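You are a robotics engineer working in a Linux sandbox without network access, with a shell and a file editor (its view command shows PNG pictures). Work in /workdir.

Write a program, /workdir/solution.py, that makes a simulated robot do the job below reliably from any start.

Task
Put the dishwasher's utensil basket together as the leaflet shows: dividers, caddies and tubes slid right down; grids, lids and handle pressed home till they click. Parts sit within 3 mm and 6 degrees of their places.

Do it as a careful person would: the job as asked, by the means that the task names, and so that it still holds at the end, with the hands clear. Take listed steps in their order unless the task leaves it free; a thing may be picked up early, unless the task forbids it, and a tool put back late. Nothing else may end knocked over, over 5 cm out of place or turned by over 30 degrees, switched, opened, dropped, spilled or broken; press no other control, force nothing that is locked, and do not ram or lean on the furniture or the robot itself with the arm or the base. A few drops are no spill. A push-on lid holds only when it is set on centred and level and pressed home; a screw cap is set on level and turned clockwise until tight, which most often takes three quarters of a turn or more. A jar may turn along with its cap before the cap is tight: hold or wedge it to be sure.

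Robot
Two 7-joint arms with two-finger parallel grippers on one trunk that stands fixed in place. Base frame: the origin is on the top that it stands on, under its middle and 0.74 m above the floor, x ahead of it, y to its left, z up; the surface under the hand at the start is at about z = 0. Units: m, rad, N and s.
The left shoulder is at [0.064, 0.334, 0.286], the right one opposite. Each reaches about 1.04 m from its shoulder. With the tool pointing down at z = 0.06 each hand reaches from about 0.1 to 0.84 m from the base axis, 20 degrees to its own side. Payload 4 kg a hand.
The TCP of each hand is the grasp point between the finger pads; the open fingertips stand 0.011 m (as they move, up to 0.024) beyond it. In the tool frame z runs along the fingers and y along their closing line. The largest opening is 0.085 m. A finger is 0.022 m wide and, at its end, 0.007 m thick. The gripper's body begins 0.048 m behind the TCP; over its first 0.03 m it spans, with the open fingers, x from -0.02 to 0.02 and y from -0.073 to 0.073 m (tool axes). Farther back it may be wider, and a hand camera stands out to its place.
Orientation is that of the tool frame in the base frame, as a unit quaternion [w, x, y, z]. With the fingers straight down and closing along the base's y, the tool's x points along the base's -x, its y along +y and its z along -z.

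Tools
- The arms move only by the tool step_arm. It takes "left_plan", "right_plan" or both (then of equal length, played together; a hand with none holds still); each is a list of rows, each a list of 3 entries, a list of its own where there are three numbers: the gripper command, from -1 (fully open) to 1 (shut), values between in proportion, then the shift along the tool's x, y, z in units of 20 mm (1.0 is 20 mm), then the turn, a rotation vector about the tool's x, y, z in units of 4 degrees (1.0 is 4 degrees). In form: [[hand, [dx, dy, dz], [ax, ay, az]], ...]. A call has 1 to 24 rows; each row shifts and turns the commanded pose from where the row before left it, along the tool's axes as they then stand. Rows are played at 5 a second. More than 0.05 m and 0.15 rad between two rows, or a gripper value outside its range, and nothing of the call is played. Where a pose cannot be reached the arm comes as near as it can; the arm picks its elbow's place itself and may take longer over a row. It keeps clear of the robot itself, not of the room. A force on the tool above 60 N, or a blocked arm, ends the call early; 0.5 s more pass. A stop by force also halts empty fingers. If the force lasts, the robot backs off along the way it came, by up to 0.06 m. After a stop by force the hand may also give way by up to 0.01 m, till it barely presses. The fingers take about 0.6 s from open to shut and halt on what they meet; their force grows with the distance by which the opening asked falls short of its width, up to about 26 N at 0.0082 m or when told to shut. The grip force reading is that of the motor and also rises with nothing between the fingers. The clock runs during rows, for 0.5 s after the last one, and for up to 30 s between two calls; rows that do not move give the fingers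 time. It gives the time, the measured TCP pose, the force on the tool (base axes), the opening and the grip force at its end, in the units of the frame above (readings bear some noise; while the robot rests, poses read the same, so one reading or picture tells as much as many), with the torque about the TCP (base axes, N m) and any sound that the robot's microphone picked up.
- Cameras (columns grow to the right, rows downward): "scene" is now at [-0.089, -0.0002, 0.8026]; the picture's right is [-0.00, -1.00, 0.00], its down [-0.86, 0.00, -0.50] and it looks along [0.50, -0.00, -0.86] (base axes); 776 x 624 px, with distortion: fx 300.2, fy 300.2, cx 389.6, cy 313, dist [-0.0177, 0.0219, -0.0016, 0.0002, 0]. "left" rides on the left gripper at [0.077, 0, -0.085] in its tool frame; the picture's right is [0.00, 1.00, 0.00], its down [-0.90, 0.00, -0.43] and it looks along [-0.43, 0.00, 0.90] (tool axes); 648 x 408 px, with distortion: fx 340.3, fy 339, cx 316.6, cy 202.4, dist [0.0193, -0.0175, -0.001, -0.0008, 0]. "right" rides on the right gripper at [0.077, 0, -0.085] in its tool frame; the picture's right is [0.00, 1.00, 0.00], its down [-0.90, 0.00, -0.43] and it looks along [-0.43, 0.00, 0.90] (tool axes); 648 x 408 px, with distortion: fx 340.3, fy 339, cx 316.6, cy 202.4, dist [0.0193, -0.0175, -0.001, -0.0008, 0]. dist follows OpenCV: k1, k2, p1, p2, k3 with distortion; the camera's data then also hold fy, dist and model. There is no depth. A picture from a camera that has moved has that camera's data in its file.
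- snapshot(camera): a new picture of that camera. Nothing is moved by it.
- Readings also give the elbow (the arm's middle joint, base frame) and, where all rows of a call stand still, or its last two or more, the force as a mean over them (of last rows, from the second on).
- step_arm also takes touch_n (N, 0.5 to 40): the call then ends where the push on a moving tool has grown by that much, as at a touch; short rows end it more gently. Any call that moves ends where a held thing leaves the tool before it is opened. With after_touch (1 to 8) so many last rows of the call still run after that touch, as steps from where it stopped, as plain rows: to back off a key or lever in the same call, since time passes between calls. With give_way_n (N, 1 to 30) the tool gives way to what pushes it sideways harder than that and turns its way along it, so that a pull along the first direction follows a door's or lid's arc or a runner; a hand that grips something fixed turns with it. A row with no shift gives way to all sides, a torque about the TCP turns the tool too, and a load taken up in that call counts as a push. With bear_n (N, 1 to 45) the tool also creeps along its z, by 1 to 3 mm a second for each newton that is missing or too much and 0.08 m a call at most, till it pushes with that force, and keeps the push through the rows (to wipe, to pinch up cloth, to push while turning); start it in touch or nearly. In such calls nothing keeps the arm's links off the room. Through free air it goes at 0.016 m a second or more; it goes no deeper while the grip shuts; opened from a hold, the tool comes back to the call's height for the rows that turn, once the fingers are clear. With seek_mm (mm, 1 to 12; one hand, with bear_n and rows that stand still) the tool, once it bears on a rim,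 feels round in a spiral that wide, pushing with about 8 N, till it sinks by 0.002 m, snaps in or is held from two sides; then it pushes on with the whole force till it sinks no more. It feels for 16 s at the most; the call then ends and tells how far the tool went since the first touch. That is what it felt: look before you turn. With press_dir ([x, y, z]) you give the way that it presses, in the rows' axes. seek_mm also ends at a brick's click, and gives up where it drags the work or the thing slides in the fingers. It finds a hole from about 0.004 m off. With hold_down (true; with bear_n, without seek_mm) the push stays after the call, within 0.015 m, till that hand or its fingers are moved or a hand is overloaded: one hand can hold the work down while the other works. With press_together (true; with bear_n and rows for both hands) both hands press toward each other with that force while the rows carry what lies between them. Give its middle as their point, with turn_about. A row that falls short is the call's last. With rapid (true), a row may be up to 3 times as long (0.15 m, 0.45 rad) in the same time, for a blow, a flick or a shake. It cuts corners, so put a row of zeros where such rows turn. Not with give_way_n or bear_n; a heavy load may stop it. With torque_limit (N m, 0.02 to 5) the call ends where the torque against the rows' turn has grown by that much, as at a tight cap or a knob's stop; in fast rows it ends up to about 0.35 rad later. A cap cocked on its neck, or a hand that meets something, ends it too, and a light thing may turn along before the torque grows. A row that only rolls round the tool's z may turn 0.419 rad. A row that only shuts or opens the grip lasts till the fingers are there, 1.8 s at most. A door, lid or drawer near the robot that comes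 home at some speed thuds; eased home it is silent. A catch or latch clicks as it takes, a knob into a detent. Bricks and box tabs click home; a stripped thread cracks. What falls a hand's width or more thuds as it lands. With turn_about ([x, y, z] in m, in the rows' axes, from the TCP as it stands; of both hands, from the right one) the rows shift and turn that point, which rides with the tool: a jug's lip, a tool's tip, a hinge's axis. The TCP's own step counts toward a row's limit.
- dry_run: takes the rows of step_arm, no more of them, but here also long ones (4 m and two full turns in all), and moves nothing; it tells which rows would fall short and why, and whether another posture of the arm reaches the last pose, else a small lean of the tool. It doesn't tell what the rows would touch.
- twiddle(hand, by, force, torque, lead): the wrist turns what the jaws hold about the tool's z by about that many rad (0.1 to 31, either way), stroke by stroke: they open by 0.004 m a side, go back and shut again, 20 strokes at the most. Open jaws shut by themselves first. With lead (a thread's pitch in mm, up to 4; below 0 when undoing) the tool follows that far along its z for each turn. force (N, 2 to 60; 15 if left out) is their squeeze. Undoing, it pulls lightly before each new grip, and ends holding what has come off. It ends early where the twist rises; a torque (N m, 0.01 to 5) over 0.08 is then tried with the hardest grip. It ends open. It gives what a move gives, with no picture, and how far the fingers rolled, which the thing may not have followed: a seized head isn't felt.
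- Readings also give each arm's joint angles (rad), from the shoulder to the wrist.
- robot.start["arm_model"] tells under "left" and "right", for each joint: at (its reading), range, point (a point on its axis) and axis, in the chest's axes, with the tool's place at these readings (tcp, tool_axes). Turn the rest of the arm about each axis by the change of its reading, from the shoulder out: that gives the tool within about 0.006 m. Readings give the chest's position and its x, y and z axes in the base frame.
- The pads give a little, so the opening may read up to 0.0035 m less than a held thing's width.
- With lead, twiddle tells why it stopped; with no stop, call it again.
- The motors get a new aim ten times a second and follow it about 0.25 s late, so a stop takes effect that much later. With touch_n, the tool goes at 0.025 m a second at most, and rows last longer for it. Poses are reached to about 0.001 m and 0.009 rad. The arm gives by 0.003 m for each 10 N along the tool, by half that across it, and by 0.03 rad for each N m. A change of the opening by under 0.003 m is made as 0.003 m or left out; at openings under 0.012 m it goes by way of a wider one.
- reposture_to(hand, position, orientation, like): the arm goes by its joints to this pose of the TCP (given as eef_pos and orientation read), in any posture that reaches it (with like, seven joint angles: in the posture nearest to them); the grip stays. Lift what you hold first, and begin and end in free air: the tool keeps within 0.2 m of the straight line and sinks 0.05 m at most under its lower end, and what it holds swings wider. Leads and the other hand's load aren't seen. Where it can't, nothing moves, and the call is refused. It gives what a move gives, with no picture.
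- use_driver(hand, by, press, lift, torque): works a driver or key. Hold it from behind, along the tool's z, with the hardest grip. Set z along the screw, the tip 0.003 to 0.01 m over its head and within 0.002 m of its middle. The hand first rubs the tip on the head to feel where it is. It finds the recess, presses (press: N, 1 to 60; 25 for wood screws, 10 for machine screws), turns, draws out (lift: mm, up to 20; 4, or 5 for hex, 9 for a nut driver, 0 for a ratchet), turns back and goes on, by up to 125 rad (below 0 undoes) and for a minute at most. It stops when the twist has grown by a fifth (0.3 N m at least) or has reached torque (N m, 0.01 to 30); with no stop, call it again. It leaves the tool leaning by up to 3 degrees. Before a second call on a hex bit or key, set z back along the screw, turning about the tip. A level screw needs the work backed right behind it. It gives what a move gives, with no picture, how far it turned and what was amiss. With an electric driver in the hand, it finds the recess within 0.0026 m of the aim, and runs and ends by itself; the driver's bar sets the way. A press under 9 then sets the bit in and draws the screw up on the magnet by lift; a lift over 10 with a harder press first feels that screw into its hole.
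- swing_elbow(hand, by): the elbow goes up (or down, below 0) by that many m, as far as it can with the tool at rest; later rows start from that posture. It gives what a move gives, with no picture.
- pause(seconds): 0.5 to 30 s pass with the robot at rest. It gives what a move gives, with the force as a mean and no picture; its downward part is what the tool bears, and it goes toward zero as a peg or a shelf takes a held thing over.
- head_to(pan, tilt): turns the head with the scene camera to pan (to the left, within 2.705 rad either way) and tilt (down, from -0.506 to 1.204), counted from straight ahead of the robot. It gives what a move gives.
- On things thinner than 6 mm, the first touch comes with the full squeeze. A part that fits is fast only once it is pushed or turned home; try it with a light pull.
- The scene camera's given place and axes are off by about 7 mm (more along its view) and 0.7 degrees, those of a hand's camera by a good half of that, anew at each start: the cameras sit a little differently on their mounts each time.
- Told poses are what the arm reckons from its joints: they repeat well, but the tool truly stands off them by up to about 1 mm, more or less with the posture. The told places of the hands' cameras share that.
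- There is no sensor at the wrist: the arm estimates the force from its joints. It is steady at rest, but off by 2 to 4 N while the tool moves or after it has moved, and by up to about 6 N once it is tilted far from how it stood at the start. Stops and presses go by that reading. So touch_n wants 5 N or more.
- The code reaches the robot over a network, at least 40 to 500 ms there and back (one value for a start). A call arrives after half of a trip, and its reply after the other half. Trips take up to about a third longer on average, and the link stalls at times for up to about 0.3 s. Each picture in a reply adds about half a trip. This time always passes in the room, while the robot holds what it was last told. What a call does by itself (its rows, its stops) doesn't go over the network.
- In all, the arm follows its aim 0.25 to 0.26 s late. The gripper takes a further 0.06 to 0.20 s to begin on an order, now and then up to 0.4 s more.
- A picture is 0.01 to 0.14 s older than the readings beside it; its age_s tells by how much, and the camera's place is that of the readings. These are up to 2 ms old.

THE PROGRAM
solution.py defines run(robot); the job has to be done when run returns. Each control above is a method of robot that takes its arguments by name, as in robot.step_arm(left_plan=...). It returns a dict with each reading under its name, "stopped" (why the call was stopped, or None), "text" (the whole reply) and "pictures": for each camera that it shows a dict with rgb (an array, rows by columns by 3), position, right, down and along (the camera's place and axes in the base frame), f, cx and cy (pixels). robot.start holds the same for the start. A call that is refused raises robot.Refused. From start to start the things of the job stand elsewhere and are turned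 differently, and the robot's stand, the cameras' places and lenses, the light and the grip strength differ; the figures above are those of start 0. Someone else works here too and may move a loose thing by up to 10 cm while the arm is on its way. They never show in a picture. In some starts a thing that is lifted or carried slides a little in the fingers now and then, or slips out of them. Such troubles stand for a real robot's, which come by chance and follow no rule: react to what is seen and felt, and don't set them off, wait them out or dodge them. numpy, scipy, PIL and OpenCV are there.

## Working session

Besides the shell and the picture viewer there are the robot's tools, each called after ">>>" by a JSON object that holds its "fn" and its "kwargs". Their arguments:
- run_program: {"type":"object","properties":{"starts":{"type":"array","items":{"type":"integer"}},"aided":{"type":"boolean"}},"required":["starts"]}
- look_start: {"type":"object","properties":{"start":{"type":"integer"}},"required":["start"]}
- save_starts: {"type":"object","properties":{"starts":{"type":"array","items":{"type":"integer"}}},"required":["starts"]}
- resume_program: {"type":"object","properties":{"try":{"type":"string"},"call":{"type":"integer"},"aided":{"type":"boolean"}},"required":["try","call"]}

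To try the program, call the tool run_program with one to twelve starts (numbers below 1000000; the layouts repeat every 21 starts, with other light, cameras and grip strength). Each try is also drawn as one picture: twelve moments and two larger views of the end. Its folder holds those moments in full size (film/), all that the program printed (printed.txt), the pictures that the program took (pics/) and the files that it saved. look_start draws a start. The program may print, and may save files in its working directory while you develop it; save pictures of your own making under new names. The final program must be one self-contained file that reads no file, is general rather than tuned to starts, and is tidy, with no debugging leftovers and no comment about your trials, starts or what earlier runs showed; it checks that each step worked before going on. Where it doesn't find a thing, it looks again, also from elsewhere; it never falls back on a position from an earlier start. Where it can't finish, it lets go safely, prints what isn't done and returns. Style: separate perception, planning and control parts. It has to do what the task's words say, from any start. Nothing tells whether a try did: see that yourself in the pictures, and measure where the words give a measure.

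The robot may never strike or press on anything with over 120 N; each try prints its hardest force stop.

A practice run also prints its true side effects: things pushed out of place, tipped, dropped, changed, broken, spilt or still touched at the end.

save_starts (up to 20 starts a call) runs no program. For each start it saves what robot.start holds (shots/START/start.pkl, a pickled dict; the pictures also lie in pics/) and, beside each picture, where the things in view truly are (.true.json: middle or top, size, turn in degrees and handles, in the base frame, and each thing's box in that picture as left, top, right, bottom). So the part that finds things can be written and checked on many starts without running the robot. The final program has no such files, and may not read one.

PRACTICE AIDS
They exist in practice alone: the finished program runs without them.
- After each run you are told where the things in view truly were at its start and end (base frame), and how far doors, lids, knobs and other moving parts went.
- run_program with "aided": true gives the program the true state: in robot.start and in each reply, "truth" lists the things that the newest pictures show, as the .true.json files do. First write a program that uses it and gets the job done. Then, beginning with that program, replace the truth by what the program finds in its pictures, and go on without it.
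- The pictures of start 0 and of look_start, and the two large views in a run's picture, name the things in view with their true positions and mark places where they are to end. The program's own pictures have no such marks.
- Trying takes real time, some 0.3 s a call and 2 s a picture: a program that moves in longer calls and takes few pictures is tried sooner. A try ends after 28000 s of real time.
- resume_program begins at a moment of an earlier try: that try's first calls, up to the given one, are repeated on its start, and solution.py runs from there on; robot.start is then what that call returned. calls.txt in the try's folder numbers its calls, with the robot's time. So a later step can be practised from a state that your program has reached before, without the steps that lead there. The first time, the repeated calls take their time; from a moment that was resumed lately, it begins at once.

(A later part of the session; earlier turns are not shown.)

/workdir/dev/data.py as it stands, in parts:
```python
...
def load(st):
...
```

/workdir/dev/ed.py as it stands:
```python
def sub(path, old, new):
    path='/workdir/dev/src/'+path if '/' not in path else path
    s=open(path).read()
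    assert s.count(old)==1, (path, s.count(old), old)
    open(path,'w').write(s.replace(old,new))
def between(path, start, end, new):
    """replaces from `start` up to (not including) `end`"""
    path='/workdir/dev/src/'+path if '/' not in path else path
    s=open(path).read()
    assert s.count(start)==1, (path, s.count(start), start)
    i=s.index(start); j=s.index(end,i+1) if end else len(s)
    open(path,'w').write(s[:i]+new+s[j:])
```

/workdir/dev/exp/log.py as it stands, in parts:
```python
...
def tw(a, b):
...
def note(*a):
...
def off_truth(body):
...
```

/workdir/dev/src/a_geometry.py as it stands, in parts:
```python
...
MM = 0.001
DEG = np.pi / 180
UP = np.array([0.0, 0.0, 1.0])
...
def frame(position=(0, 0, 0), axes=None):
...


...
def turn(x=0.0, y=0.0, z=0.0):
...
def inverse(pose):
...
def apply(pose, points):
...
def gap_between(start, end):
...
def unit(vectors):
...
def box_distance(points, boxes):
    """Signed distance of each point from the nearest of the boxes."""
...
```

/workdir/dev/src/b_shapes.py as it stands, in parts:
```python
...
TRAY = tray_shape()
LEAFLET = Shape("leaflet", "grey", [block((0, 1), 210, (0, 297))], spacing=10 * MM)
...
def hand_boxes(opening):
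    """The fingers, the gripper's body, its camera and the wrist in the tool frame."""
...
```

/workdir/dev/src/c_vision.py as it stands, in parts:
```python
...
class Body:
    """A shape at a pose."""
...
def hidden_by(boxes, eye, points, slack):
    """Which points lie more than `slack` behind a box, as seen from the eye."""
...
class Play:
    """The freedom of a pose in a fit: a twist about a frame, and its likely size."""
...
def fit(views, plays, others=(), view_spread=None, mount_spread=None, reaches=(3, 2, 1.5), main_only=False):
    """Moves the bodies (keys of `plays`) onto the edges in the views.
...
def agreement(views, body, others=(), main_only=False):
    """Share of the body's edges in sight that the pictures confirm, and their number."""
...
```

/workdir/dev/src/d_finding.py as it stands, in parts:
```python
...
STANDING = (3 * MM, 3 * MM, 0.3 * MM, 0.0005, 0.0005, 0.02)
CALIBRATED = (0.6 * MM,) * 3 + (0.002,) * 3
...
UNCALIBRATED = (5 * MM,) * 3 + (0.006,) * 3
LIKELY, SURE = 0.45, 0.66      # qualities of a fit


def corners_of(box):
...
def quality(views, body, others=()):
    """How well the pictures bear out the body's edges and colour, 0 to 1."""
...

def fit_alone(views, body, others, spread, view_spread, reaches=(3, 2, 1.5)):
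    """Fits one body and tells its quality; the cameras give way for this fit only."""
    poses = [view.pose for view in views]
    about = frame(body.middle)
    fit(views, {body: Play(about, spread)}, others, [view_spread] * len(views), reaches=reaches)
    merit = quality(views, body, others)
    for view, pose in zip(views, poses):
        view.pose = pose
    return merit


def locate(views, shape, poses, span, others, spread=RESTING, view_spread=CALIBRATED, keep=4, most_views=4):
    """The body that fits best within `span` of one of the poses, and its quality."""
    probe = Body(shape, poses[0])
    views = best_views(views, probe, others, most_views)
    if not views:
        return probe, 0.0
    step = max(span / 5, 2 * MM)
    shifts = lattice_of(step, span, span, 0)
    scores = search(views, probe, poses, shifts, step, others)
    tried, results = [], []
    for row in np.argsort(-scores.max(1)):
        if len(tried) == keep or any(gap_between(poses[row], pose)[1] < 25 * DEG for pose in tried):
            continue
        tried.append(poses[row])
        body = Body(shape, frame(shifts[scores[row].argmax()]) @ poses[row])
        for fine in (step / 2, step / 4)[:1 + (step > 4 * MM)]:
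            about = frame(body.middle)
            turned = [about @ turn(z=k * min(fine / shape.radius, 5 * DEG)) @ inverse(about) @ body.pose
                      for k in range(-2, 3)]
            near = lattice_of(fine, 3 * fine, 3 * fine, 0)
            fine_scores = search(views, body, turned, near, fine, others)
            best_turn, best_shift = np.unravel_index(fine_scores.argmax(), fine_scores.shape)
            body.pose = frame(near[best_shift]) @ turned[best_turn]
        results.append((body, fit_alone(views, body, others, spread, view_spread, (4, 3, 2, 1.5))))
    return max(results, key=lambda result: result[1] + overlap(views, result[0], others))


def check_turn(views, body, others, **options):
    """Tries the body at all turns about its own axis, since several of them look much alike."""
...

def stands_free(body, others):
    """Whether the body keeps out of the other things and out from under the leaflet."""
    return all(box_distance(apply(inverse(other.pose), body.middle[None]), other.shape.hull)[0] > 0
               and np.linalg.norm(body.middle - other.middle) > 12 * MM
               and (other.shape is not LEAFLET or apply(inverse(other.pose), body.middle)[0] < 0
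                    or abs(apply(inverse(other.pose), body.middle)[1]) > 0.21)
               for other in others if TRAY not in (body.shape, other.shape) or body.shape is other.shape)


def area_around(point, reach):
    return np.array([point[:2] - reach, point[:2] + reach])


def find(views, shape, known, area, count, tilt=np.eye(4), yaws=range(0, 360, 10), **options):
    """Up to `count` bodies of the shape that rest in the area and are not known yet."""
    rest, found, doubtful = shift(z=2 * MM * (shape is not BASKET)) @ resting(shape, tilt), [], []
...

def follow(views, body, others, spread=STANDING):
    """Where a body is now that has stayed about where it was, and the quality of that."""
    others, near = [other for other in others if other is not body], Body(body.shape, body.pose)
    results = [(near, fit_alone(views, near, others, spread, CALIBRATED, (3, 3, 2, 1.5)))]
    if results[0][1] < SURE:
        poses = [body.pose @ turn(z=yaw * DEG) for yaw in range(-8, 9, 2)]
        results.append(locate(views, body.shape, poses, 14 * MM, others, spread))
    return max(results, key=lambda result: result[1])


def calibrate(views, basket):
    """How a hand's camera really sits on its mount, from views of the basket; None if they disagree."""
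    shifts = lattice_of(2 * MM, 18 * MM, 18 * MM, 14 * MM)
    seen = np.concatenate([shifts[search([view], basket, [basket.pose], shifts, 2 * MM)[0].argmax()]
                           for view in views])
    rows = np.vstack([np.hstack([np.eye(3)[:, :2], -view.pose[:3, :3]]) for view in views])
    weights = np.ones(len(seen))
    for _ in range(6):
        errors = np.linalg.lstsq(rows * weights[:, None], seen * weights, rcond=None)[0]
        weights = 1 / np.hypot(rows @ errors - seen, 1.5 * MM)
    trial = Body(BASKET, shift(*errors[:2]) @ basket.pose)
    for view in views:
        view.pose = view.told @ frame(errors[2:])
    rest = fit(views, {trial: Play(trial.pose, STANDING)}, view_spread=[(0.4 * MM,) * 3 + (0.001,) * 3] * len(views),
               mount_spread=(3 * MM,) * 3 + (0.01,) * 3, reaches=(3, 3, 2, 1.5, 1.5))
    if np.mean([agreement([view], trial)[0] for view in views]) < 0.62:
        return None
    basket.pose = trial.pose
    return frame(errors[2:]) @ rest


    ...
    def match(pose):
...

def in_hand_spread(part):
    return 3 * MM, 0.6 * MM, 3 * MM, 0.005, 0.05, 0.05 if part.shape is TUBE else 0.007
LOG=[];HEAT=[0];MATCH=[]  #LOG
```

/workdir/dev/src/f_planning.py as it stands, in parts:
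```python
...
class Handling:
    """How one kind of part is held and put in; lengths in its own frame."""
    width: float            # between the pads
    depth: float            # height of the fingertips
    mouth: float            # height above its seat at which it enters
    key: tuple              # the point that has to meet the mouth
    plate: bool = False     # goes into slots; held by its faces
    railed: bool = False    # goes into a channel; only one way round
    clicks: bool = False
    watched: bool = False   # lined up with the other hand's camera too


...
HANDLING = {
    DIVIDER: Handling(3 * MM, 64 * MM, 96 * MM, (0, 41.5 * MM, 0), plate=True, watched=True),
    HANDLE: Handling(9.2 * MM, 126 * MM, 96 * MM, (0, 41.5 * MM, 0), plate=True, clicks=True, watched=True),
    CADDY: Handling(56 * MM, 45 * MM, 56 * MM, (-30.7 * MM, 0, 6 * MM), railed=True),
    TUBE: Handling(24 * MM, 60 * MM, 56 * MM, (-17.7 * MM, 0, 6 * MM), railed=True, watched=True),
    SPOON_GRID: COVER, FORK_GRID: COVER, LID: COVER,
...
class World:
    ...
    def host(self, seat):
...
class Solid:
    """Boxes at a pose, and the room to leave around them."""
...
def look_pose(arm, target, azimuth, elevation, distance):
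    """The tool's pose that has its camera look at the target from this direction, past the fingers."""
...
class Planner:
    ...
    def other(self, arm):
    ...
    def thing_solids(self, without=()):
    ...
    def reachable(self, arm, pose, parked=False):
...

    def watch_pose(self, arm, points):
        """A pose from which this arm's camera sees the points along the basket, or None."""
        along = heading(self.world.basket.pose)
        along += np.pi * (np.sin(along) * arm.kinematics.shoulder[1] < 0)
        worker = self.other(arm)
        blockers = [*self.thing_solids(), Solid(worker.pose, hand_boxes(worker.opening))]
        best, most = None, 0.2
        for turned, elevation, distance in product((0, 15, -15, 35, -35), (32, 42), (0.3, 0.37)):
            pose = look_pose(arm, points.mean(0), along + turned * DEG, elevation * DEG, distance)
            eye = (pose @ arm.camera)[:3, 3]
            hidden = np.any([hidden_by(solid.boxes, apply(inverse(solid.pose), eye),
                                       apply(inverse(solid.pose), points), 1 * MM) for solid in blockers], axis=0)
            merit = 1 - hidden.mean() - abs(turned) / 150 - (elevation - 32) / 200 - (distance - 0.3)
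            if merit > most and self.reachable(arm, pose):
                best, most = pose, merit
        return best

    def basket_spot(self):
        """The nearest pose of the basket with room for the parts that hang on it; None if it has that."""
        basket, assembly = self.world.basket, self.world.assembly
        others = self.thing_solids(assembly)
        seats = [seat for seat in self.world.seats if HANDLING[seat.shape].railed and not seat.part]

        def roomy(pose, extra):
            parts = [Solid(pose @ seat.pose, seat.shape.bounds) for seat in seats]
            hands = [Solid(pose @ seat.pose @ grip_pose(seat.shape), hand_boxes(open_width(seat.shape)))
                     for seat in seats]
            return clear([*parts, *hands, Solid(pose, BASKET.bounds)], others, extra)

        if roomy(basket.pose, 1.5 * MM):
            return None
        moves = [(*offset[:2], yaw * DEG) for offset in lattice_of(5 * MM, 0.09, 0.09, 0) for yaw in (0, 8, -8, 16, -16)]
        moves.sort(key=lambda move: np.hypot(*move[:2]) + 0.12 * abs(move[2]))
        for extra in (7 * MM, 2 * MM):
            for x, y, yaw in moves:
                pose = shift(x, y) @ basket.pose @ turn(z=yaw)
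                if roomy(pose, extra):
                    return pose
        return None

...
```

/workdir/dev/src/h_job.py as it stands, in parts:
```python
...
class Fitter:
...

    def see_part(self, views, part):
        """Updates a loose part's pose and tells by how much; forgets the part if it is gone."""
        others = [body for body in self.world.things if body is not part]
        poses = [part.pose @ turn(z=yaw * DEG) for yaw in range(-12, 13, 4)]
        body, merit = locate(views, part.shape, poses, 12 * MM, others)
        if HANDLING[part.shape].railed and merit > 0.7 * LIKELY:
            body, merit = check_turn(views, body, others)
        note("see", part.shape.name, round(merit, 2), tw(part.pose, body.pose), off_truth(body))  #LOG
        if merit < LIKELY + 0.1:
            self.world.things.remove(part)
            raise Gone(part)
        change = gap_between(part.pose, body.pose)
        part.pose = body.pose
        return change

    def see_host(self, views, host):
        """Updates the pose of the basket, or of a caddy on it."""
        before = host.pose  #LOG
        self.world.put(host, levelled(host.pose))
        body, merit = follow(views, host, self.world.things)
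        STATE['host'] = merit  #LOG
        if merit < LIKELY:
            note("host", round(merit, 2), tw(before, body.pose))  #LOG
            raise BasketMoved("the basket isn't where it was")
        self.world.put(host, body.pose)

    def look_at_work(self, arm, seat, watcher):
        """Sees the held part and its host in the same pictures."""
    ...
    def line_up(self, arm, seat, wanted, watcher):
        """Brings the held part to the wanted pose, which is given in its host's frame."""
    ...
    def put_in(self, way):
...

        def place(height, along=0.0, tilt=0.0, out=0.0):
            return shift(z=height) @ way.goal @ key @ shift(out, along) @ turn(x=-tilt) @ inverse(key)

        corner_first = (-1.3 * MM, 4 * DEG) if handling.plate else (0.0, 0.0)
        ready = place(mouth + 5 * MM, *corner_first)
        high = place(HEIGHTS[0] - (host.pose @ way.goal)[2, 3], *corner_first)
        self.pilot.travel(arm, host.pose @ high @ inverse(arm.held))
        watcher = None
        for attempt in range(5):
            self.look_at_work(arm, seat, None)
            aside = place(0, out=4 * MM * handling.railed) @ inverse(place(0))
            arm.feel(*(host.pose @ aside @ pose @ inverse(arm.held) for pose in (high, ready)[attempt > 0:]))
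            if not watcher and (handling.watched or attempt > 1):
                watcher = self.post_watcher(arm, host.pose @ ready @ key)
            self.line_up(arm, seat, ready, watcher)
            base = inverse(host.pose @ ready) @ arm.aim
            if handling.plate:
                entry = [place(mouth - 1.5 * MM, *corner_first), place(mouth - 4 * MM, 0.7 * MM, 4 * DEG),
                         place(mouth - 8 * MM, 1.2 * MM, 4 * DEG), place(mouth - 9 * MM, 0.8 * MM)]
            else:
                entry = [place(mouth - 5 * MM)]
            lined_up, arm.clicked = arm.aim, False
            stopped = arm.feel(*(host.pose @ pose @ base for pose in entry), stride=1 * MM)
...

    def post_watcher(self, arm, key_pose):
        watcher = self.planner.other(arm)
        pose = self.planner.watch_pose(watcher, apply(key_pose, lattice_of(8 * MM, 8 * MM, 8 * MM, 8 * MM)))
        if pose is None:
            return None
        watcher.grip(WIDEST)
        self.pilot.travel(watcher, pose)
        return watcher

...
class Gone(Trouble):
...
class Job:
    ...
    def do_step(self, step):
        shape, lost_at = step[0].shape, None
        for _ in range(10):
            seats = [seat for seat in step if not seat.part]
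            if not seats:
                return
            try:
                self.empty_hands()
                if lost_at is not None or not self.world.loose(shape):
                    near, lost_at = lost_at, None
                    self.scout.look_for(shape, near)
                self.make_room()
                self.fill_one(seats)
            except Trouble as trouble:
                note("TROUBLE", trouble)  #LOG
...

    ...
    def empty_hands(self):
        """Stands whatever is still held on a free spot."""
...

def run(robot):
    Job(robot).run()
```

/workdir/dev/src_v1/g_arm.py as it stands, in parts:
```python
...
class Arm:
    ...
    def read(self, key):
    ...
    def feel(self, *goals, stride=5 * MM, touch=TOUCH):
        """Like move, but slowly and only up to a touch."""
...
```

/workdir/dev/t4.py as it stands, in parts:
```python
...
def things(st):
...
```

View /tmp/o.png

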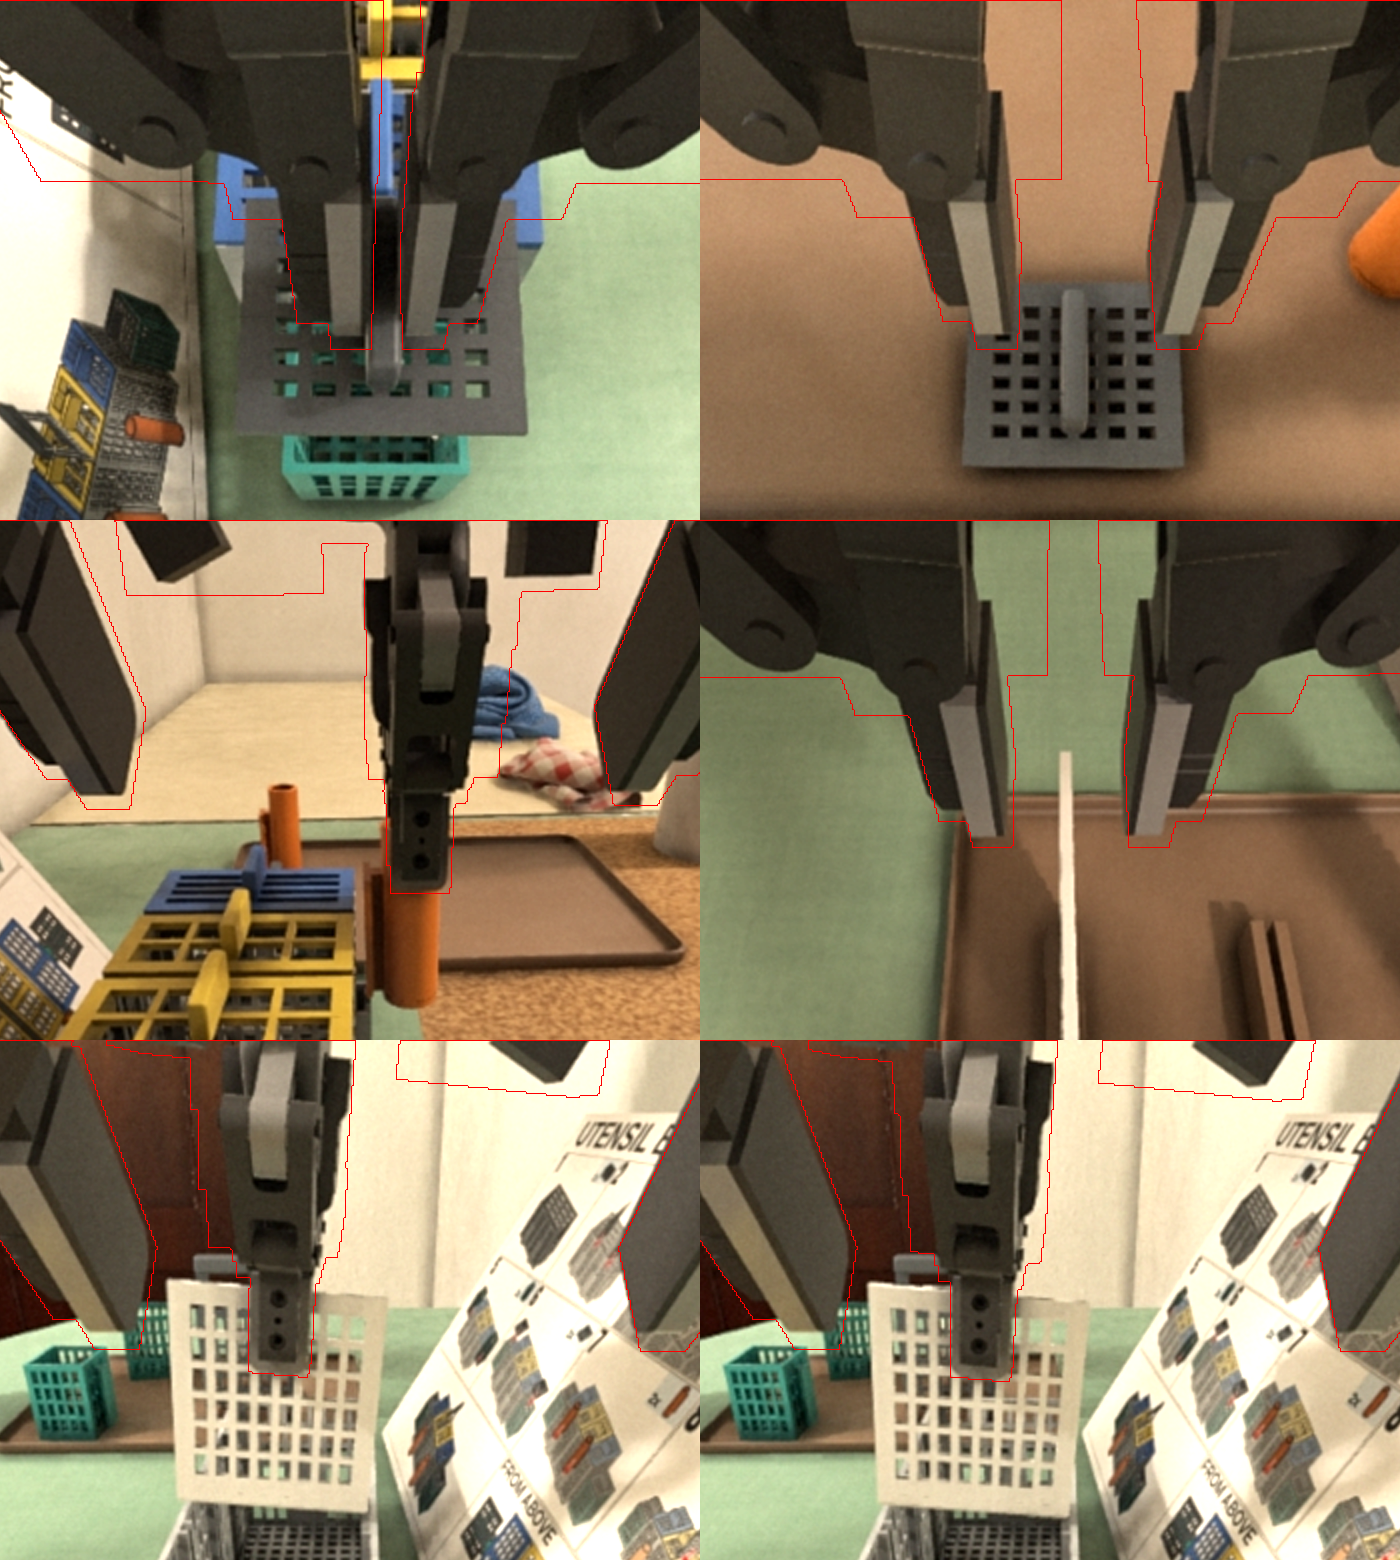

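```bash
cd /workdir/dev; python3 - <<'EOF'
from ed import *
# trays found twice
between('d_finding.py','def stands_free','def area_around','''def stands_free(body, others):
    """Whether the body keeps out of the other things and out from under the leaflet."""
    def clashes(other):
        local = apply(inverse(other.pose), body.middle)
        if other.shape is body.shape is TRAY:
            return np.linalg.norm(local) < TRAY.radius
        if other.shape is LEAFLET:
            return local[0] > 0 and abs(local[1]) < 0.21
        inside = box_distance(local[None], other.shape.hull)[0] < 0 or np.linalg.norm(local - other.shape.middle) < 12 * MM
        return inside and TRAY not in (body.shape, other.shape)

    return not any(map(clashes, others))


''')
between('d_finding.py','def follow(','def calibrate','''def follow(views, body, others, spread=STANDING):
    """Where a body is now that has stayed about where it was, and the quality of that."""
    others, near = [other for other in others if other is not body], Body(body.shape, body.pose)
    merit = fit_alone(views, near, others, spread, CALIBRATED, (3, 3, 2, 1.5))
    if merit < SURE:
        poses = [body.pose @ turn(z=yaw * DEG) for yaw in range(-12, 13, 3)]
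        farther, farther_merit = locate(views, body.shape, poses, 14 * MM, others, spread)
        if farther_merit > merit + CLEARLY:
            return farther, farther_merit
    return near, merit


''')
sub('d_finding.py','LIKELY, SURE = 0.45, 0.66      # qualities of a fit\n','LIKELY, SURE, CLEARLY = 0.45, 0.66, 0.06      # qualities of a fit, and a difference between two\nSTILL = (1.5 * MM, 1.5 * MM, 0.7 * MM, 0.01, 0.01, 0.03)\n')
between('d_finding.py','    results = []\n    for pose in (part.pose, frame(shifts','def in_hand_spread','''    results, rest = [], [other for other in others if other is not part]
    for pose, doubt in ((part.pose, 0), (frame(shifts[best_shift]) @ poses[best_pose], CLEARLY)):
        trial = Body(part.shape, pose)
        merit = fit_alone(views, trial, rest, in_hand_spread(part), CALIBRATED, (3, 3, 2), tool)
        results.append((merit + agreement(views, trial, rest, True)[0] - doubt, merit, trial.pose))
    _, merit, part.pose = max(results, key=lambda result: result[0])
    return merit


''')
between('d_finding.py','def fit_alone','    merit = quality(views, body, others)','''def fit_alone(views, body, others, spread, view_spread, reaches=(3, 2, 1.5), about=None):
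    """Fits one body and tells its quality; the cameras give way for this fit only."""
    poses = [view.pose for view in views]
    play = Play(frame(body.middle) if about is None else about, spread)
    fit(views, {body: play}, others, [view_spread] * len(views), reaches=reaches)
''')
between('f_planning.py','    def watch_pose','    def basket_spot','''    def watch_pose(self, arm, points):
        """A pose from which this arm's camera sees the points, best along the other hand's closing line."""
        worker = self.other(arm)
        blockers = [*self.thing_solids(), Solid(worker.pose, hand_boxes(worker.opening))]
        closing, options = np.arctan2(*worker.pose[1::-1, 1]), []
        for turned, elevation, distance in product(np.radians(range(0, 360, 15)), (32, 42), (0.3, 0.37)):
            pose = look_pose(arm, points.mean(0), closing + turned, elevation * DEG, distance)
            eye = (pose @ arm.camera)[:3, 3]
            hidden = np.any([hidden_by(solid.boxes, apply(inverse(solid.pose), eye),
                                       apply(inverse(solid.pose), points), 1 * MM) for solid in blockers], axis=0)
            own_side = unit(eye - points.mean(0)) @ unit(arm.kinematics.shoulder - worker.kinematics.shoulder)
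            merit = 1 - hidden.mean() - 0.4 * np.sin(turned) ** 2 + 0.15 * own_side - (elevation - 32) / 200 - (distance - 0.3)
            if hidden.mean() < 0.7:
                options.append((merit, pose))
        options.sort(key=lambda option: -option[0])
        return next((pose for _, pose in options if self.reachable(arm, pose)), None)

''')
sub('f_planning.py','''    watched: bool = False   # lined up with the other hand's camera too
''','')
s=open('src/f_planning.py').read().replace(', watched=True',''); open('src/f_planning.py','w').write(s)
between('h_job.py','    def see_part','    def see_host','''    def see_part(self, views, part):
        """Updates a loose part's pose and tells by how much; forgets the part if it is gone."""
        others = [body for body in self.world.things if body is not part]
        body, merit = follow(views, part, others, STILL)
        if HANDLING[part.shape].railed and merit > 0.7 * LIKELY:
            turned, turned_merit = check_turn(views, body, others)
            if turned_merit > merit and gap_between(body.pose, turned.pose)[1] > 4 * DEG:
                body, merit = turned, turned_merit
        note("see", part.shape.name, round(merit, 2), tw(part.pose, body.pose), off_truth(body))  #LOG
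        if merit < LIKELY + 0.1:
            self.world.things.remove(part)
            raise Gone(part)
        change = gap_between(part.pose, body.pose)
        part.pose = body.pose
        return change

''')
sub('h_job.py','''        body, merit = follow(views, host, self.world.things)
''','''        STATE['host'] = -1  #LOG
        if agreement(views, host, self.world.things)[1] < 60:
            return
        body, merit = follow(views, host, self.world.things)
''')
between('h_job.py','        watcher = None\n        for attempt','            self.line_up(arm','''        watcher = self.post_watcher(arm, host.pose @ ready)
        for attempt in range(5):
            self.look_at_work(arm, seat, watcher)
            aside = place(0, out=4 * MM * handling.railed) @ inverse(place(0))
            arm.feel(*(host.pose @ aside @ pose @ inverse(arm.held) for pose in (high, ready)[attempt > 0:]))
''')
between('h_job.py','    def post_watcher','        if pose is None','''    def post_watcher(self, arm, part_pose):
        watcher, shape = self.planner.other(arm), arm.load.shape
        points = [HANDLING[shape].key + 8 * MM * corners_of(np.array([[-1] * 3, [1] * 3])), corners_of(shape.bounds)]
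        pose = self.planner.watch_pose(watcher, apply(part_pose, np.concatenate(points)))
        note("  watcher", pose is not None and np.round(pose[:3, 3], 2))  #LOG
''')
# dev: go on after a step that could not be done
sub('/workdir/dev/exp/log.py','def run(robot):','''_do_step = Job.do_step
def do_step(self, step):
    try:
        _do_step(self, step)
    except Trouble as trouble:
        note('GIVEN UP', trouble)
        if not GO_ON: raise
        self.empty_hands()
Job.do_step = do_step
GO_ON = True
def run(robot):''')
sub('h_job.py','''            seats = [seat for seat in step if not seat.part]
''','''            seats = [seat for seat in step if not seat.part and self.world.host(seat)]
''')
EOF
cat > sm.sh <<'EOF'
#!/bin/bash
# sm.sh run starts... : one line per part
r=$1; shift
for s in "$@"; do echo "##### $s"; python3 /workdir/dev/sm.py $r $s; done
EOF
cat > sm.py <<'EOF'
import sys,re
import numpy as np
out=[];cur=None
def nums(s): return [float(x) for x in re.findall(r'-?\d+\.?\d*',s)]
for l in open(f'/workdir/runs/{int(sys.argv[1]):03d}_start{sys.argv[2]}/log.txt'):
    l=re.sub(r'\s+',' ',l.strip()); m=re.match(r'(\S+) c(\d+) p(\d+) (.*)',l)
    if not m: out.append('\n  '+l[:160]); continue
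    t,c,p,r=m.groups()
    if r.startswith('=='):
        w=re.match(r'== (.*?) (left|right) .* (seat|STOPOVER|\w+) lean (\d+)',r)
        out.append(f"\nc{c} p{p} {w[1]} {w[2][0]}{'' if w[3]=='seat' else ' '+w[3]}{'' if w[4]=='0' else ' L'+w[4]}:")
    elif r.startswith('work'):
        n=nums(r)
        if max(map(abs,n[2:5]))>2.5 or max(map(abs,n[5:8]))>2.5: out.append(f' HELD@p{p}{[round(x) for x in n[2:8]]}'.replace(', ',','))
        elif max(map(abs,n[8:11]))>2.5: out.append(f' HOST@p{p}{[round(x) for x in n[8:14]]}'.replace(', ',','))
        elif min(n[:2])<0.55: out.append(f' q{n[0]},{n[1]}')
        else: out.append('.')
    elif r.startswith('entry'):
        if 'None' not in r: out.append(f' STUCK@p{p}')
    elif r.startswith('down'):
        if abs(nums(r)[0])>3: out.append(f' down{nums(r)[0]}')
    elif r.startswith('pressed'): out.append(' click' if 'True' in r else ' NOCLICK')
    elif r.startswith('seat'):
        n=nums(r); out.append(' ok' if n[0]>.55 and max(map(abs,n[1:4]))<2 and max(map(abs,n[4:7]))<2.5 else f' seat{n[:7]}'.replace(', ',','))
    elif r.startswith('see'):
        n=nums(r)
        if n[0]<0.6 or max(map(abs,n[1:4]))>3 or (len(n)>9 and max(map(abs,n[7:10]))>3): out.append(f' see{n[0]}{[round(x) for x in n[1:11]]}'.replace(', ',','))
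    elif r.startswith('watcher'):
        if 'False' in r: out.append(' NOWATCH')
    elif r.startswith(('miss','gripped','world','basket [')): pass
    elif r.startswith('mount'):
        if 'False' in r: out.append(' '+r)
    else:
        s=f' <{r[:110]}@p{p}>'
        if not out or out[-1]!=s: out.append(s)
print(''.join(out))
EOF
chmod +x sm.sh; ./sm.sh 13 1; python3 build.py exp/log.py
```

```text
##### 1

c55 p17 divider l: HELD@p19[-1,2,3,0,1,0]... ok
c96 p27 divider l: see0.86[6,0,1,0,0,0,4,1,2,0] see0.89[-5,0,3,0,-3,0,-3,1,4,0] see0.89[0,0,1,0,0,0,-4,1,5,0] HELD@p31[0,2,4,0,4,0].. ok
c137 p37 spoon grid r:... click ok
c169 p42 spoon grid r L31:... click ok
c202 p47 fork grid r:... click ok
c232 p52 fork grid l:... click ok
c263 p57 caddy l: see0.07[12,4,2,1,0,-2,-51,15,2,-1] <TROUBLE the caddy isn't where it was@p58>
c280 p61 caddy l:.... ok
c310 p67 caddy l STOPOVER L22:
c329 p69 caddy l:... ok
c358 p75 caddy lid r:.... click ok
c393 p81 caddy lid r L12: HELD@p83[0,1,-1,0,-7,0] <host 0.0 [11.9 -1.1 -0. -0. -0. -4.3]@p84> <TROUBLE the basket isn't where it was@p84> <follow basket 0.7244387262086938 [-1. -1.2 0.1 -0. -0. -0.3]@p88>
c430 p88 caddy lid l:... click ok
c463 p94 tube r:..... ok
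c508 p106 tube r:... ok
c543 p114 handle l: see0.59[2,0,1,0,0,0,1,1,-1,0]... click ok <cpu 94@p122>
2041 lines
```

>>> {"fn": "run_program", "kwargs": {"starts": [3,4,5,6,7,8], "aided": true}}

```text
start 3: the program ran to its end; ended at 1295 s after 592 calls; force stops 0; side effects: none; picture: runs/014_start3/film.png
truly, at the start (base frame, m): utensil basket middle [0.427, 0.164, 0.05], turned -79.0 degrees; basket divider middle [0.388, 0.52, 0.052], turned -89.0 degrees; chopstick tube middle [0.456, -0.14, 0.044], turned -180.0 degrees; basket divider middle [0.389, 0.445, 0.052], turned -89.0 degrees; side caddy middle [0.224, 0.37, 0.039], turned 143.0 degrees; chopstick tube middle [0.456, -0.22, 0.044], turned -180.0 degrees; caddy lid middle [0.36, -0.18, 0.017], turned -90.0 degrees; fork grid middle [0.245, -0.102, 0.017], turned -90.0 degrees; spoon grid middle [0.245, -0.18, 0.017], turned -90.0 degrees; caddy lid middle [0.36, -0.258, 0.017], turned -90.0 degrees; fork grid middle [0.245, -0.258, 0.017], turned -90.0 degrees; spoon grid middle [0.37, -0.102, 0.017], turned -90.0 degrees; basket handle middle [0.391, 0.369, 0.082], turned -89.0 degrees; utensil basket leaflet middle [0.637, 0.152, 0.133], turned -92.0 degrees; grid tray middle [0.34, -0.18, 0.006], turned -90.0 degrees
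truly, at the end (base frame, m): utensil basket middle [0.425, 0.156, 0.05], turned -77.0 degrees; basket divider middle [0.418, 0.208, 0.052], turned -77.0 degrees; side caddy middle [0.457, 0.029, 0.035], turned -77.0 degrees; chopstick tube middle [0.381, 0.093, 0.04], turned -169.0 degrees; basket divider middle [0.441, 0.106, 0.052], turned -77.0 degrees; side caddy middle [0.224, 0.37, 0.039], turned 143.0 degrees; chopstick tube middle [0.358, 0.194, 0.04], turned -168.0 degrees; caddy lid middle [0.36, -0.18, 0.017], turned -90.0 degrees; fork grid middle [0.446, 0.081, 0.105], turned 103.0 degrees; spoon grid middle [0.423, 0.182, 0.105], turned 103.0 degrees; caddy lid middle [0.458, 0.026, 0.075], turned -77.0 degrees; fork grid middle [0.412, 0.233, 0.105], turned 103.0 degrees; spoon grid middle [0.435, 0.131, 0.105], turned -77.0 degrees; basket handle middle [0.429, 0.157, 0.082], turned -77.0 degrees; checked napkin middle [0.13, -0.519, 0.017], its own corners [[0.077, -0.516, 0.025], [0.139, -0.607, 0.003], [0.106, -0.561, 0.032], [0.07, -0.408, 0.003]], 19% lying open; divider tray middle [0.33, 0.444, 0.012], turned -89.0 degrees
Not done: caddy, caddy lid

start 4: the program ran to its end; ended at 1525 s after 694 calls; force stops 0; side effects: none; picture: runs/014_start4/film.png
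truly, at the start (base frame, m): utensil basket middle [0.428, 0.142, 0.05], turned -89.0 degrees; basket divider middle [0.402, 0.513, 0.052], turned -86.0 degrees; side caddy middle [0.29, 0.507, 0.039], turned 127.0 degrees; chopstick tube middle [0.456, -0.14, 0.044], turned -180.0 degrees; basket divider middle [0.407, 0.438, 0.052], turned -86.0 degrees; side caddy middle [0.325, 0.359, 0.039], turned -80.0 degrees; chopstick tube middle [0.456, -0.22, 0.044], turned -180.0 degrees; caddy lid middle [0.36, -0.18, 0.017], turned -90.0 degrees; fork grid middle [0.177, -0.102, 0.017], turned -74.0 degrees; spoon grid middle [0.245, -0.18, 0.017], turned -90.0 degrees; caddy lid middle [0.36, -0.258, 0.017], turned -90.0 degrees; fork grid middle [0.245, -0.258, 0.017], turned -90.0 degrees; spoon grid middle [0.37, -0.102, 0.017], turned -90.0 degrees; basket handle middle [0.413, 0.362, 0.082], turned -86.0 degrees; utensil basket leaflet middle [0.64, 0.239, 0.133], turned -90.0 degrees; grid tray middle [0.34, -0.18, 0.006], turned -90.0 degrees
truly, at the end (base frame, m): utensil basket middle [0.428, 0.141, 0.05], turned -89.0 degrees; basket divider middle [0.431, 0.193, 0.052], turned 91.0 degrees; side caddy middle [0.435, 0.01, 0.035], turned -88.0 degrees; chopstick tube middle [0.372, 0.088, 0.04], turned -179.0 degrees; basket divider middle [0.433, 0.089, 0.052], turned -88.0 degrees; side caddy middle [0.325, 0.359, 0.039], turned -80.0 degrees; chopstick tube middle [0.369, 0.192, 0.04], turned -179.0 degrees; caddy lid middle [0.36, -0.18, 0.017], turned -90.0 degrees; fork grid middle [0.43, 0.219, 0.105], turned -88.0 degrees; spoon grid middle [0.431, 0.167, 0.105], turned 91.0 degrees; caddy lid middle [0.436, 0.006, 0.075], turned 92.0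 degrees; fork grid middle [0.434, 0.063, 0.105], turned 92.0 degrees; spoon grid middle [0.432, 0.115, 0.105], turned 91.0 degrees; basket handle middle [0.413, 0.362, 0.082], turned -86.0 degrees; checked napkin middle [0.13, -0.519, 0.017], its own corners [[0.077, -0.516, 0.025], [0.139, -0.607, 0.003], [0.106, -0.561, 0.032], [0.07, -0.408, 0.003]], 19% lying open; divider tray middle [0.348, 0.434, 0.012], turned -86.0 degrees
Not done: caddy, caddy lid, handle

start 5: the program ran to its end; ended at 1817 s after 781 calls; force stops 0; side effects: ub handle is still touched; picture: runs/014_start5/film.png
truly, at the start (base frame, m): utensil basket middle [0.436, 0.136, 0.05], turned -82.0 degrees; basket divider middle [0.398, 0.47, 0.052], turned -93.0 degrees; side caddy middle [0.256, 0.45, 0.039], turned 50.0 degrees; chopstick tube middle [0.456, -0.19, 0.044], turned -180.0 degrees; basket divider middle [0.394, 0.395, 0.052], turned -93.0 degrees; side caddy middle [0.247, 0.364, 0.039], turned -85.0 degrees; chopstick tube middle [0.456, -0.27, 0.044], turned -180.0 degrees; caddy lid middle [0.36, -0.23, 0.017], turned -90.0 degrees; fork grid middle [0.143, -0.153, 0.013], turned 164.0 degrees; spoon grid middle [0.245, -0.23, 0.017], turned -90.0 degrees; caddy lid middle [0.36, -0.308, 0.017], turned -90.0 degrees; fork grid middle [0.245, -0.308, 0.017], turned -90.0 degrees; spoon grid middle [0.37, -0.152, 0.017], turned -90.0 degrees; basket handle middle [0.389, 0.319, 0.082], turned -93.0 degrees; grid tray middle [0.34, -0.23, 0.006], turned -90.0 degrees; utensil basket leaflet middle [0.612, 0.052, 0.133], turned -90.0 degrees
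truly, at the end (base frame, m): utensil basket middle [0.438, 0.096, 0.05], turned -79.0 degrees; basket divider middle [0.432, 0.147, 0.052], turned -79.0 degrees; side caddy middle [0.256, 0.45, 0.039], turned 50.0 degrees; chopstick tube middle [0.391, 0.034, 0.04], turned -169.0 degrees; basket divider middle [0.451, 0.045, 0.052], turned -79.0 degrees; side caddy middle [0.467, -0.032, 0.035], turned -77.0 degrees; chopstick tube middle [0.371, 0.135, 0.04], turned -170.0 degrees; caddy lid middle [0.36, -0.23, 0.017], turned -90.0 degrees; fork grid middle [0.143, -0.153, 0.013], turned 164.0 degrees; spoon grid middle [0.27, 0.032, 0.013], turned 101.0 degrees; caddy lid middle [0.468, -0.036, 0.075], turned 102.0 degrees; fork grid middle [0.456, 0.02, 0.105], turned 101.0 degrees; spoon grid middle [0.446, 0.071, 0.105], turned 101.0 degrees; basket handle middle [0.446, 0.095, 0.192], turned -79.0 degrees; utensil basket leaflet middle [0.612, 0.052, 0.133], turned -90.0 degrees; checked napkin middle [0.13, -0.569, 0.017], its own corners [[0.077, -0.566, 0.025], [0.139, -0.657, 0.003], [0.106, -0.611, 0.032], [0.07, -0.458, 0.003]], 19% lying open
~~~~^^
  File "solution.py", line 1933, in run
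    self.do_step(step)
    ~~~~~~~~~~~~^^^^^^
  File "solution.py", line 2050, in do_step
    _do_step(self, step)
    ~~~~~~~~^^^^^^^^^^^^
  File "solution.py", line 1945, in do_step
    self.empty_hands()
    ~~~~~~~~~~~~~~~~^^
  File "solution.py", line 1993, in empty_hands
    spot = next(self.planner.free_spots(arm.load.shape, []))
StopIteration

start 6: the program ran to its end; ended at 899 s after 445 calls; force stops 0; side effects: none; picture: runs/014_start6/film.png
truly, at the start (base frame, m): utensil basket middle [0.457, 0.126, 0.05], turned -88.0 degrees; basket divider middle [0.417, 0.51, 0.052], turned -95.0 degrees; side caddy middle [0.268, 0.503, 0.039], turned -5.0 degrees; chopstick tube middle [0.456, -0.14, 0.044], turned -180.0 degrees; basket divider middle [0.411, 0.436, 0.052], turned -95.0 degrees; side caddy middle [0.225, 0.387, 0.039], turned 71.0 degrees; chopstick tube middle [0.456, -0.22, 0.044], turned -180.0 degrees; caddy lid middle [0.36, -0.18, 0.017], turned -90.0 degrees; fork grid middle [0.245, -0.102, 0.017], turned -90.0 degrees; spoon grid middle [0.245, -0.18, 0.017], turned -90.0 degrees; caddy lid middle [0.36, -0.258, 0.017], turned -90.0 degrees; fork grid middle [0.245, -0.258, 0.017], turned -90.0 degrees; spoon grid middle [0.37, -0.102, 0.017], turned -90.0 degrees; basket handle middle [0.405, 0.36, 0.082], turned -95.0 degrees; grid tray middle [0.34, -0.18, 0.006], turned -90.0 degrees; utensil basket leaflet middle [0.64, 0.135, 0.133], turned -90.0 degrees
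truly, at the end (base frame, m): utensil basket middle [0.458, 0.124, 0.05], turned -88.0 degrees; basket divider middle [0.46, 0.177, 0.052], turned 92.0 degrees; side caddy middle [0.467, -0.006, 0.035], turned -88.0 degrees; chopstick tube middle [0.403, 0.071, 0.04], turned -178.0 degrees; basket divider middle [0.464, 0.072, 0.052], turned -88.0 degrees; side caddy middle [0.225, 0.387, 0.039], turned 71.0 degrees; chopstick tube middle [0.399, 0.175, 0.04], turned -178.0 degrees; caddy lid middle [0.36, -0.18, 0.017], turned -90.0 degrees; fork grid middle [0.245, -0.102, 0.017], turned -90.0 degrees; spoon grid middle [0.245, -0.18, 0.017], turned -90.0 degrees; caddy lid middle [0.467, -0.01, 0.075], turned -88.0 degrees; fork grid middle [0.245, -0.258, 0.017], turned -90.0 degrees; spoon grid middle [0.462, 0.099, 0.105], turned 92.0 degrees; basket handle middle [0.461, 0.125, 0.082], turned -88.0 degrees; checked napkin middle [0.13, -0.519, 0.017], its own corners [[0.077, -0.516, 0.025], [0.139, -0.607, 0.003], [0.106, -0.561, 0.032], [0.07, -0.408, 0.003]], 19% lying open; divider tray middle [0.352, 0.443, 0.012], turned -94.0 degrees
Not done: spoon grid, fork grid, fork grid, caddy, caddy lid

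start 7: the program ran to its end; ended at 2565 s after 934 calls; force stops 0; side effects: none; picture: runs/014_start7/film.png
truly, at the start (base frame, m): utensil basket middle [0.445, 0.104, 0.05], turned -91.0 degrees; basket divider middle [0.407, 0.522, 0.052], turned -95.0 degrees; side caddy middle [0.23, 0.541, 0.039], turned -154.0 degrees; chopstick tube middle [0.441, -0.202, 0.044], turned 172.0 degrees; basket divider middle [0.4, 0.447, 0.052], turned -95.0 degrees; side caddy middle [0.248, 0.378, 0.039], turned 16.0 degrees; chopstick tube middle [0.43, -0.281, 0.044], turned 172.0 degrees; caddy lid middle [0.341, -0.228, 0.017], turned -98.0 degrees; fork grid middle [0.253, -0.158, 0.017], turned 0.0 degrees; spoon grid middle [0.145, -0.208, 0.016], turned -96.0 degrees; caddy lid middle [0.33, -0.305, 0.017], turned -98.0 degrees; fork grid middle [0.216, -0.289, 0.017], turned -98.0 degrees; spoon grid middle [0.362, -0.152, 0.017], turned -98.0 degrees; basket handle middle [0.393, 0.371, 0.082], turned -95.0 degrees; utensil basket leaflet middle [0.631, 0.199, 0.133], turned -93.0 degrees; grid tray middle [0.321, -0.225, 0.006], turned -98.0 degrees
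truly, at the end (base frame, m): utensil basket middle [0.163, 0.236, 0.05], turned -91.0 degrees; basket divider middle [0.167, 0.183, 0.113], turned -91.0 degrees; side caddy middle [0.243, 0.609, 0.039], turned -164.0 degrees; chopstick tube middle [0.441, -0.202, 0.044], turned 172.0 degrees; basket divider middle [0.166, 0.213, 0.035], turned 179.0 degrees; side caddy middle [0.234, 0.448, 0.039], turned 6.0 degrees; chopstick tube middle [0.43, -0.281, 0.044], turned 172.0 degrees; caddy lid middle [0.341, -0.228, 0.017], turned -98.0 degrees; fork grid middle [0.165, 0.158, 0.105], turned 88.0 degrees; spoon grid middle [0.145, -0.208, 0.016], turned -96.0 degrees; caddy lid middle [0.33, -0.305, 0.017], turned -98.0 degrees; fork grid middle [0.421, -0.028, 0.013], turned -92.0 degrees; spoon grid middle [0.162, 0.032, 0.013], turned 73.0 degrees; basket handle middle [0.375, 0.418, 0.082], turned -105.0 degrees; divider tray middle [0.337, 0.506, 0.012], turned -105.0 degrees; checked napkin middle [0.13, -0.519, 0.017], its own corners [[0.077, -0.516, 0.025], [0.139, -0.607, 0.003], [0.106, -0.561, 0.032], [0.07, -0.408, 0.003]], 19% lying open
Not done: divider, divider, spoon grid, spoon grid, fork grid, caddy, caddy, caddy lid, caddy lid, tube, tube, handle

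start 8: the program ran to its end; ended at 1072 s after 510 calls; force stops 0; side effects: none; picture: runs/014_start8/film.png
truly, at the start (base frame, m): utensil basket middle [0.451, 0.161, 0.05], turned -92.0 degrees; basket divider middle [0.384, 0.519, 0.052], turned -89.0 degrees; side caddy middle [0.236, 0.495, 0.039], turned 1.0 degrees; chopstick tube middle [0.456, -0.14, 0.044], turned -180.0 degrees; basket divider middle [0.386, 0.444, 0.052], turned -89.0 degrees; side caddy middle [0.265, 0.413, 0.039], turned -130.0 degrees; chopstick tube middle [0.456, -0.22, 0.044], turned -180.0 degrees; caddy lid middle [0.36, -0.18, 0.017], turned -90.0 degrees; fork grid middle [0.245, -0.102, 0.017], turned -90.0 degrees; spoon grid middle [0.245, -0.18, 0.017], turned -90.0 degrees; caddy lid middle [0.36, -0.258, 0.017], turned -90.0 degrees; fork grid middle [0.245, -0.258, 0.017], turned -90.0 degrees; spoon grid middle [0.37, -0.102, 0.017], turned -90.0 degrees; basket handle middle [0.388, 0.368, 0.082], turned -89.0 degrees; grid tray middle [0.34, -0.18, 0.006], turned -90.0 degrees; utensil basket leaflet middle [0.63, 0.224, 0.133], turned -89.0 degrees
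truly, at the end (base frame, m): utensil basket middle [0.45, 0.16, 0.05], turned -92.0 degrees; basket divider middle [0.456, 0.211, 0.052], turned -92.0 degrees; side caddy middle [0.449, 0.029, 0.035], turned -92.0 degrees; chopstick tube middle [0.456, -0.14, 0.044], turned -180.0 degrees; basket divider middle [0.451, 0.107, 0.052], turned -92.0 degrees; side caddy middle [0.265, 0.413, 0.039], turned -130.0 degrees; chopstick tube middle [0.456, -0.22, 0.044], turned -180.0 degrees; caddy lid middle [0.448, 0.025, 0.075], turned -92.0 degrees; fork grid middle [0.45, 0.081, 0.105], turned 88.0 degrees; spoon grid middle [0.454, 0.185, 0.105], turned 88.0 degrees; caddy lid middle [0.36, -0.258, 0.017], turned -90.0 degrees; fork grid middle [0.456, 0.237, 0.105], turned 88.0 degrees; spoon grid middle [0.452, 0.133, 0.105], turned -92.0 degrees; basket handle middle [0.453, 0.159, 0.082], turned -92.0 degrees; checked napkin middle [0.13, -0.519, 0.017], its own corners [[0.077, -0.516, 0.025], [0.139, -0.607, 0.003], [0.106, -0.561, 0.032], [0.07, -0.408, 0.003]], 19% lying open; divider tray middle [0.326, 0.442, 0.012], turned -89.0 degrees
Not done: caddy, caddy lid, tube, tube
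```

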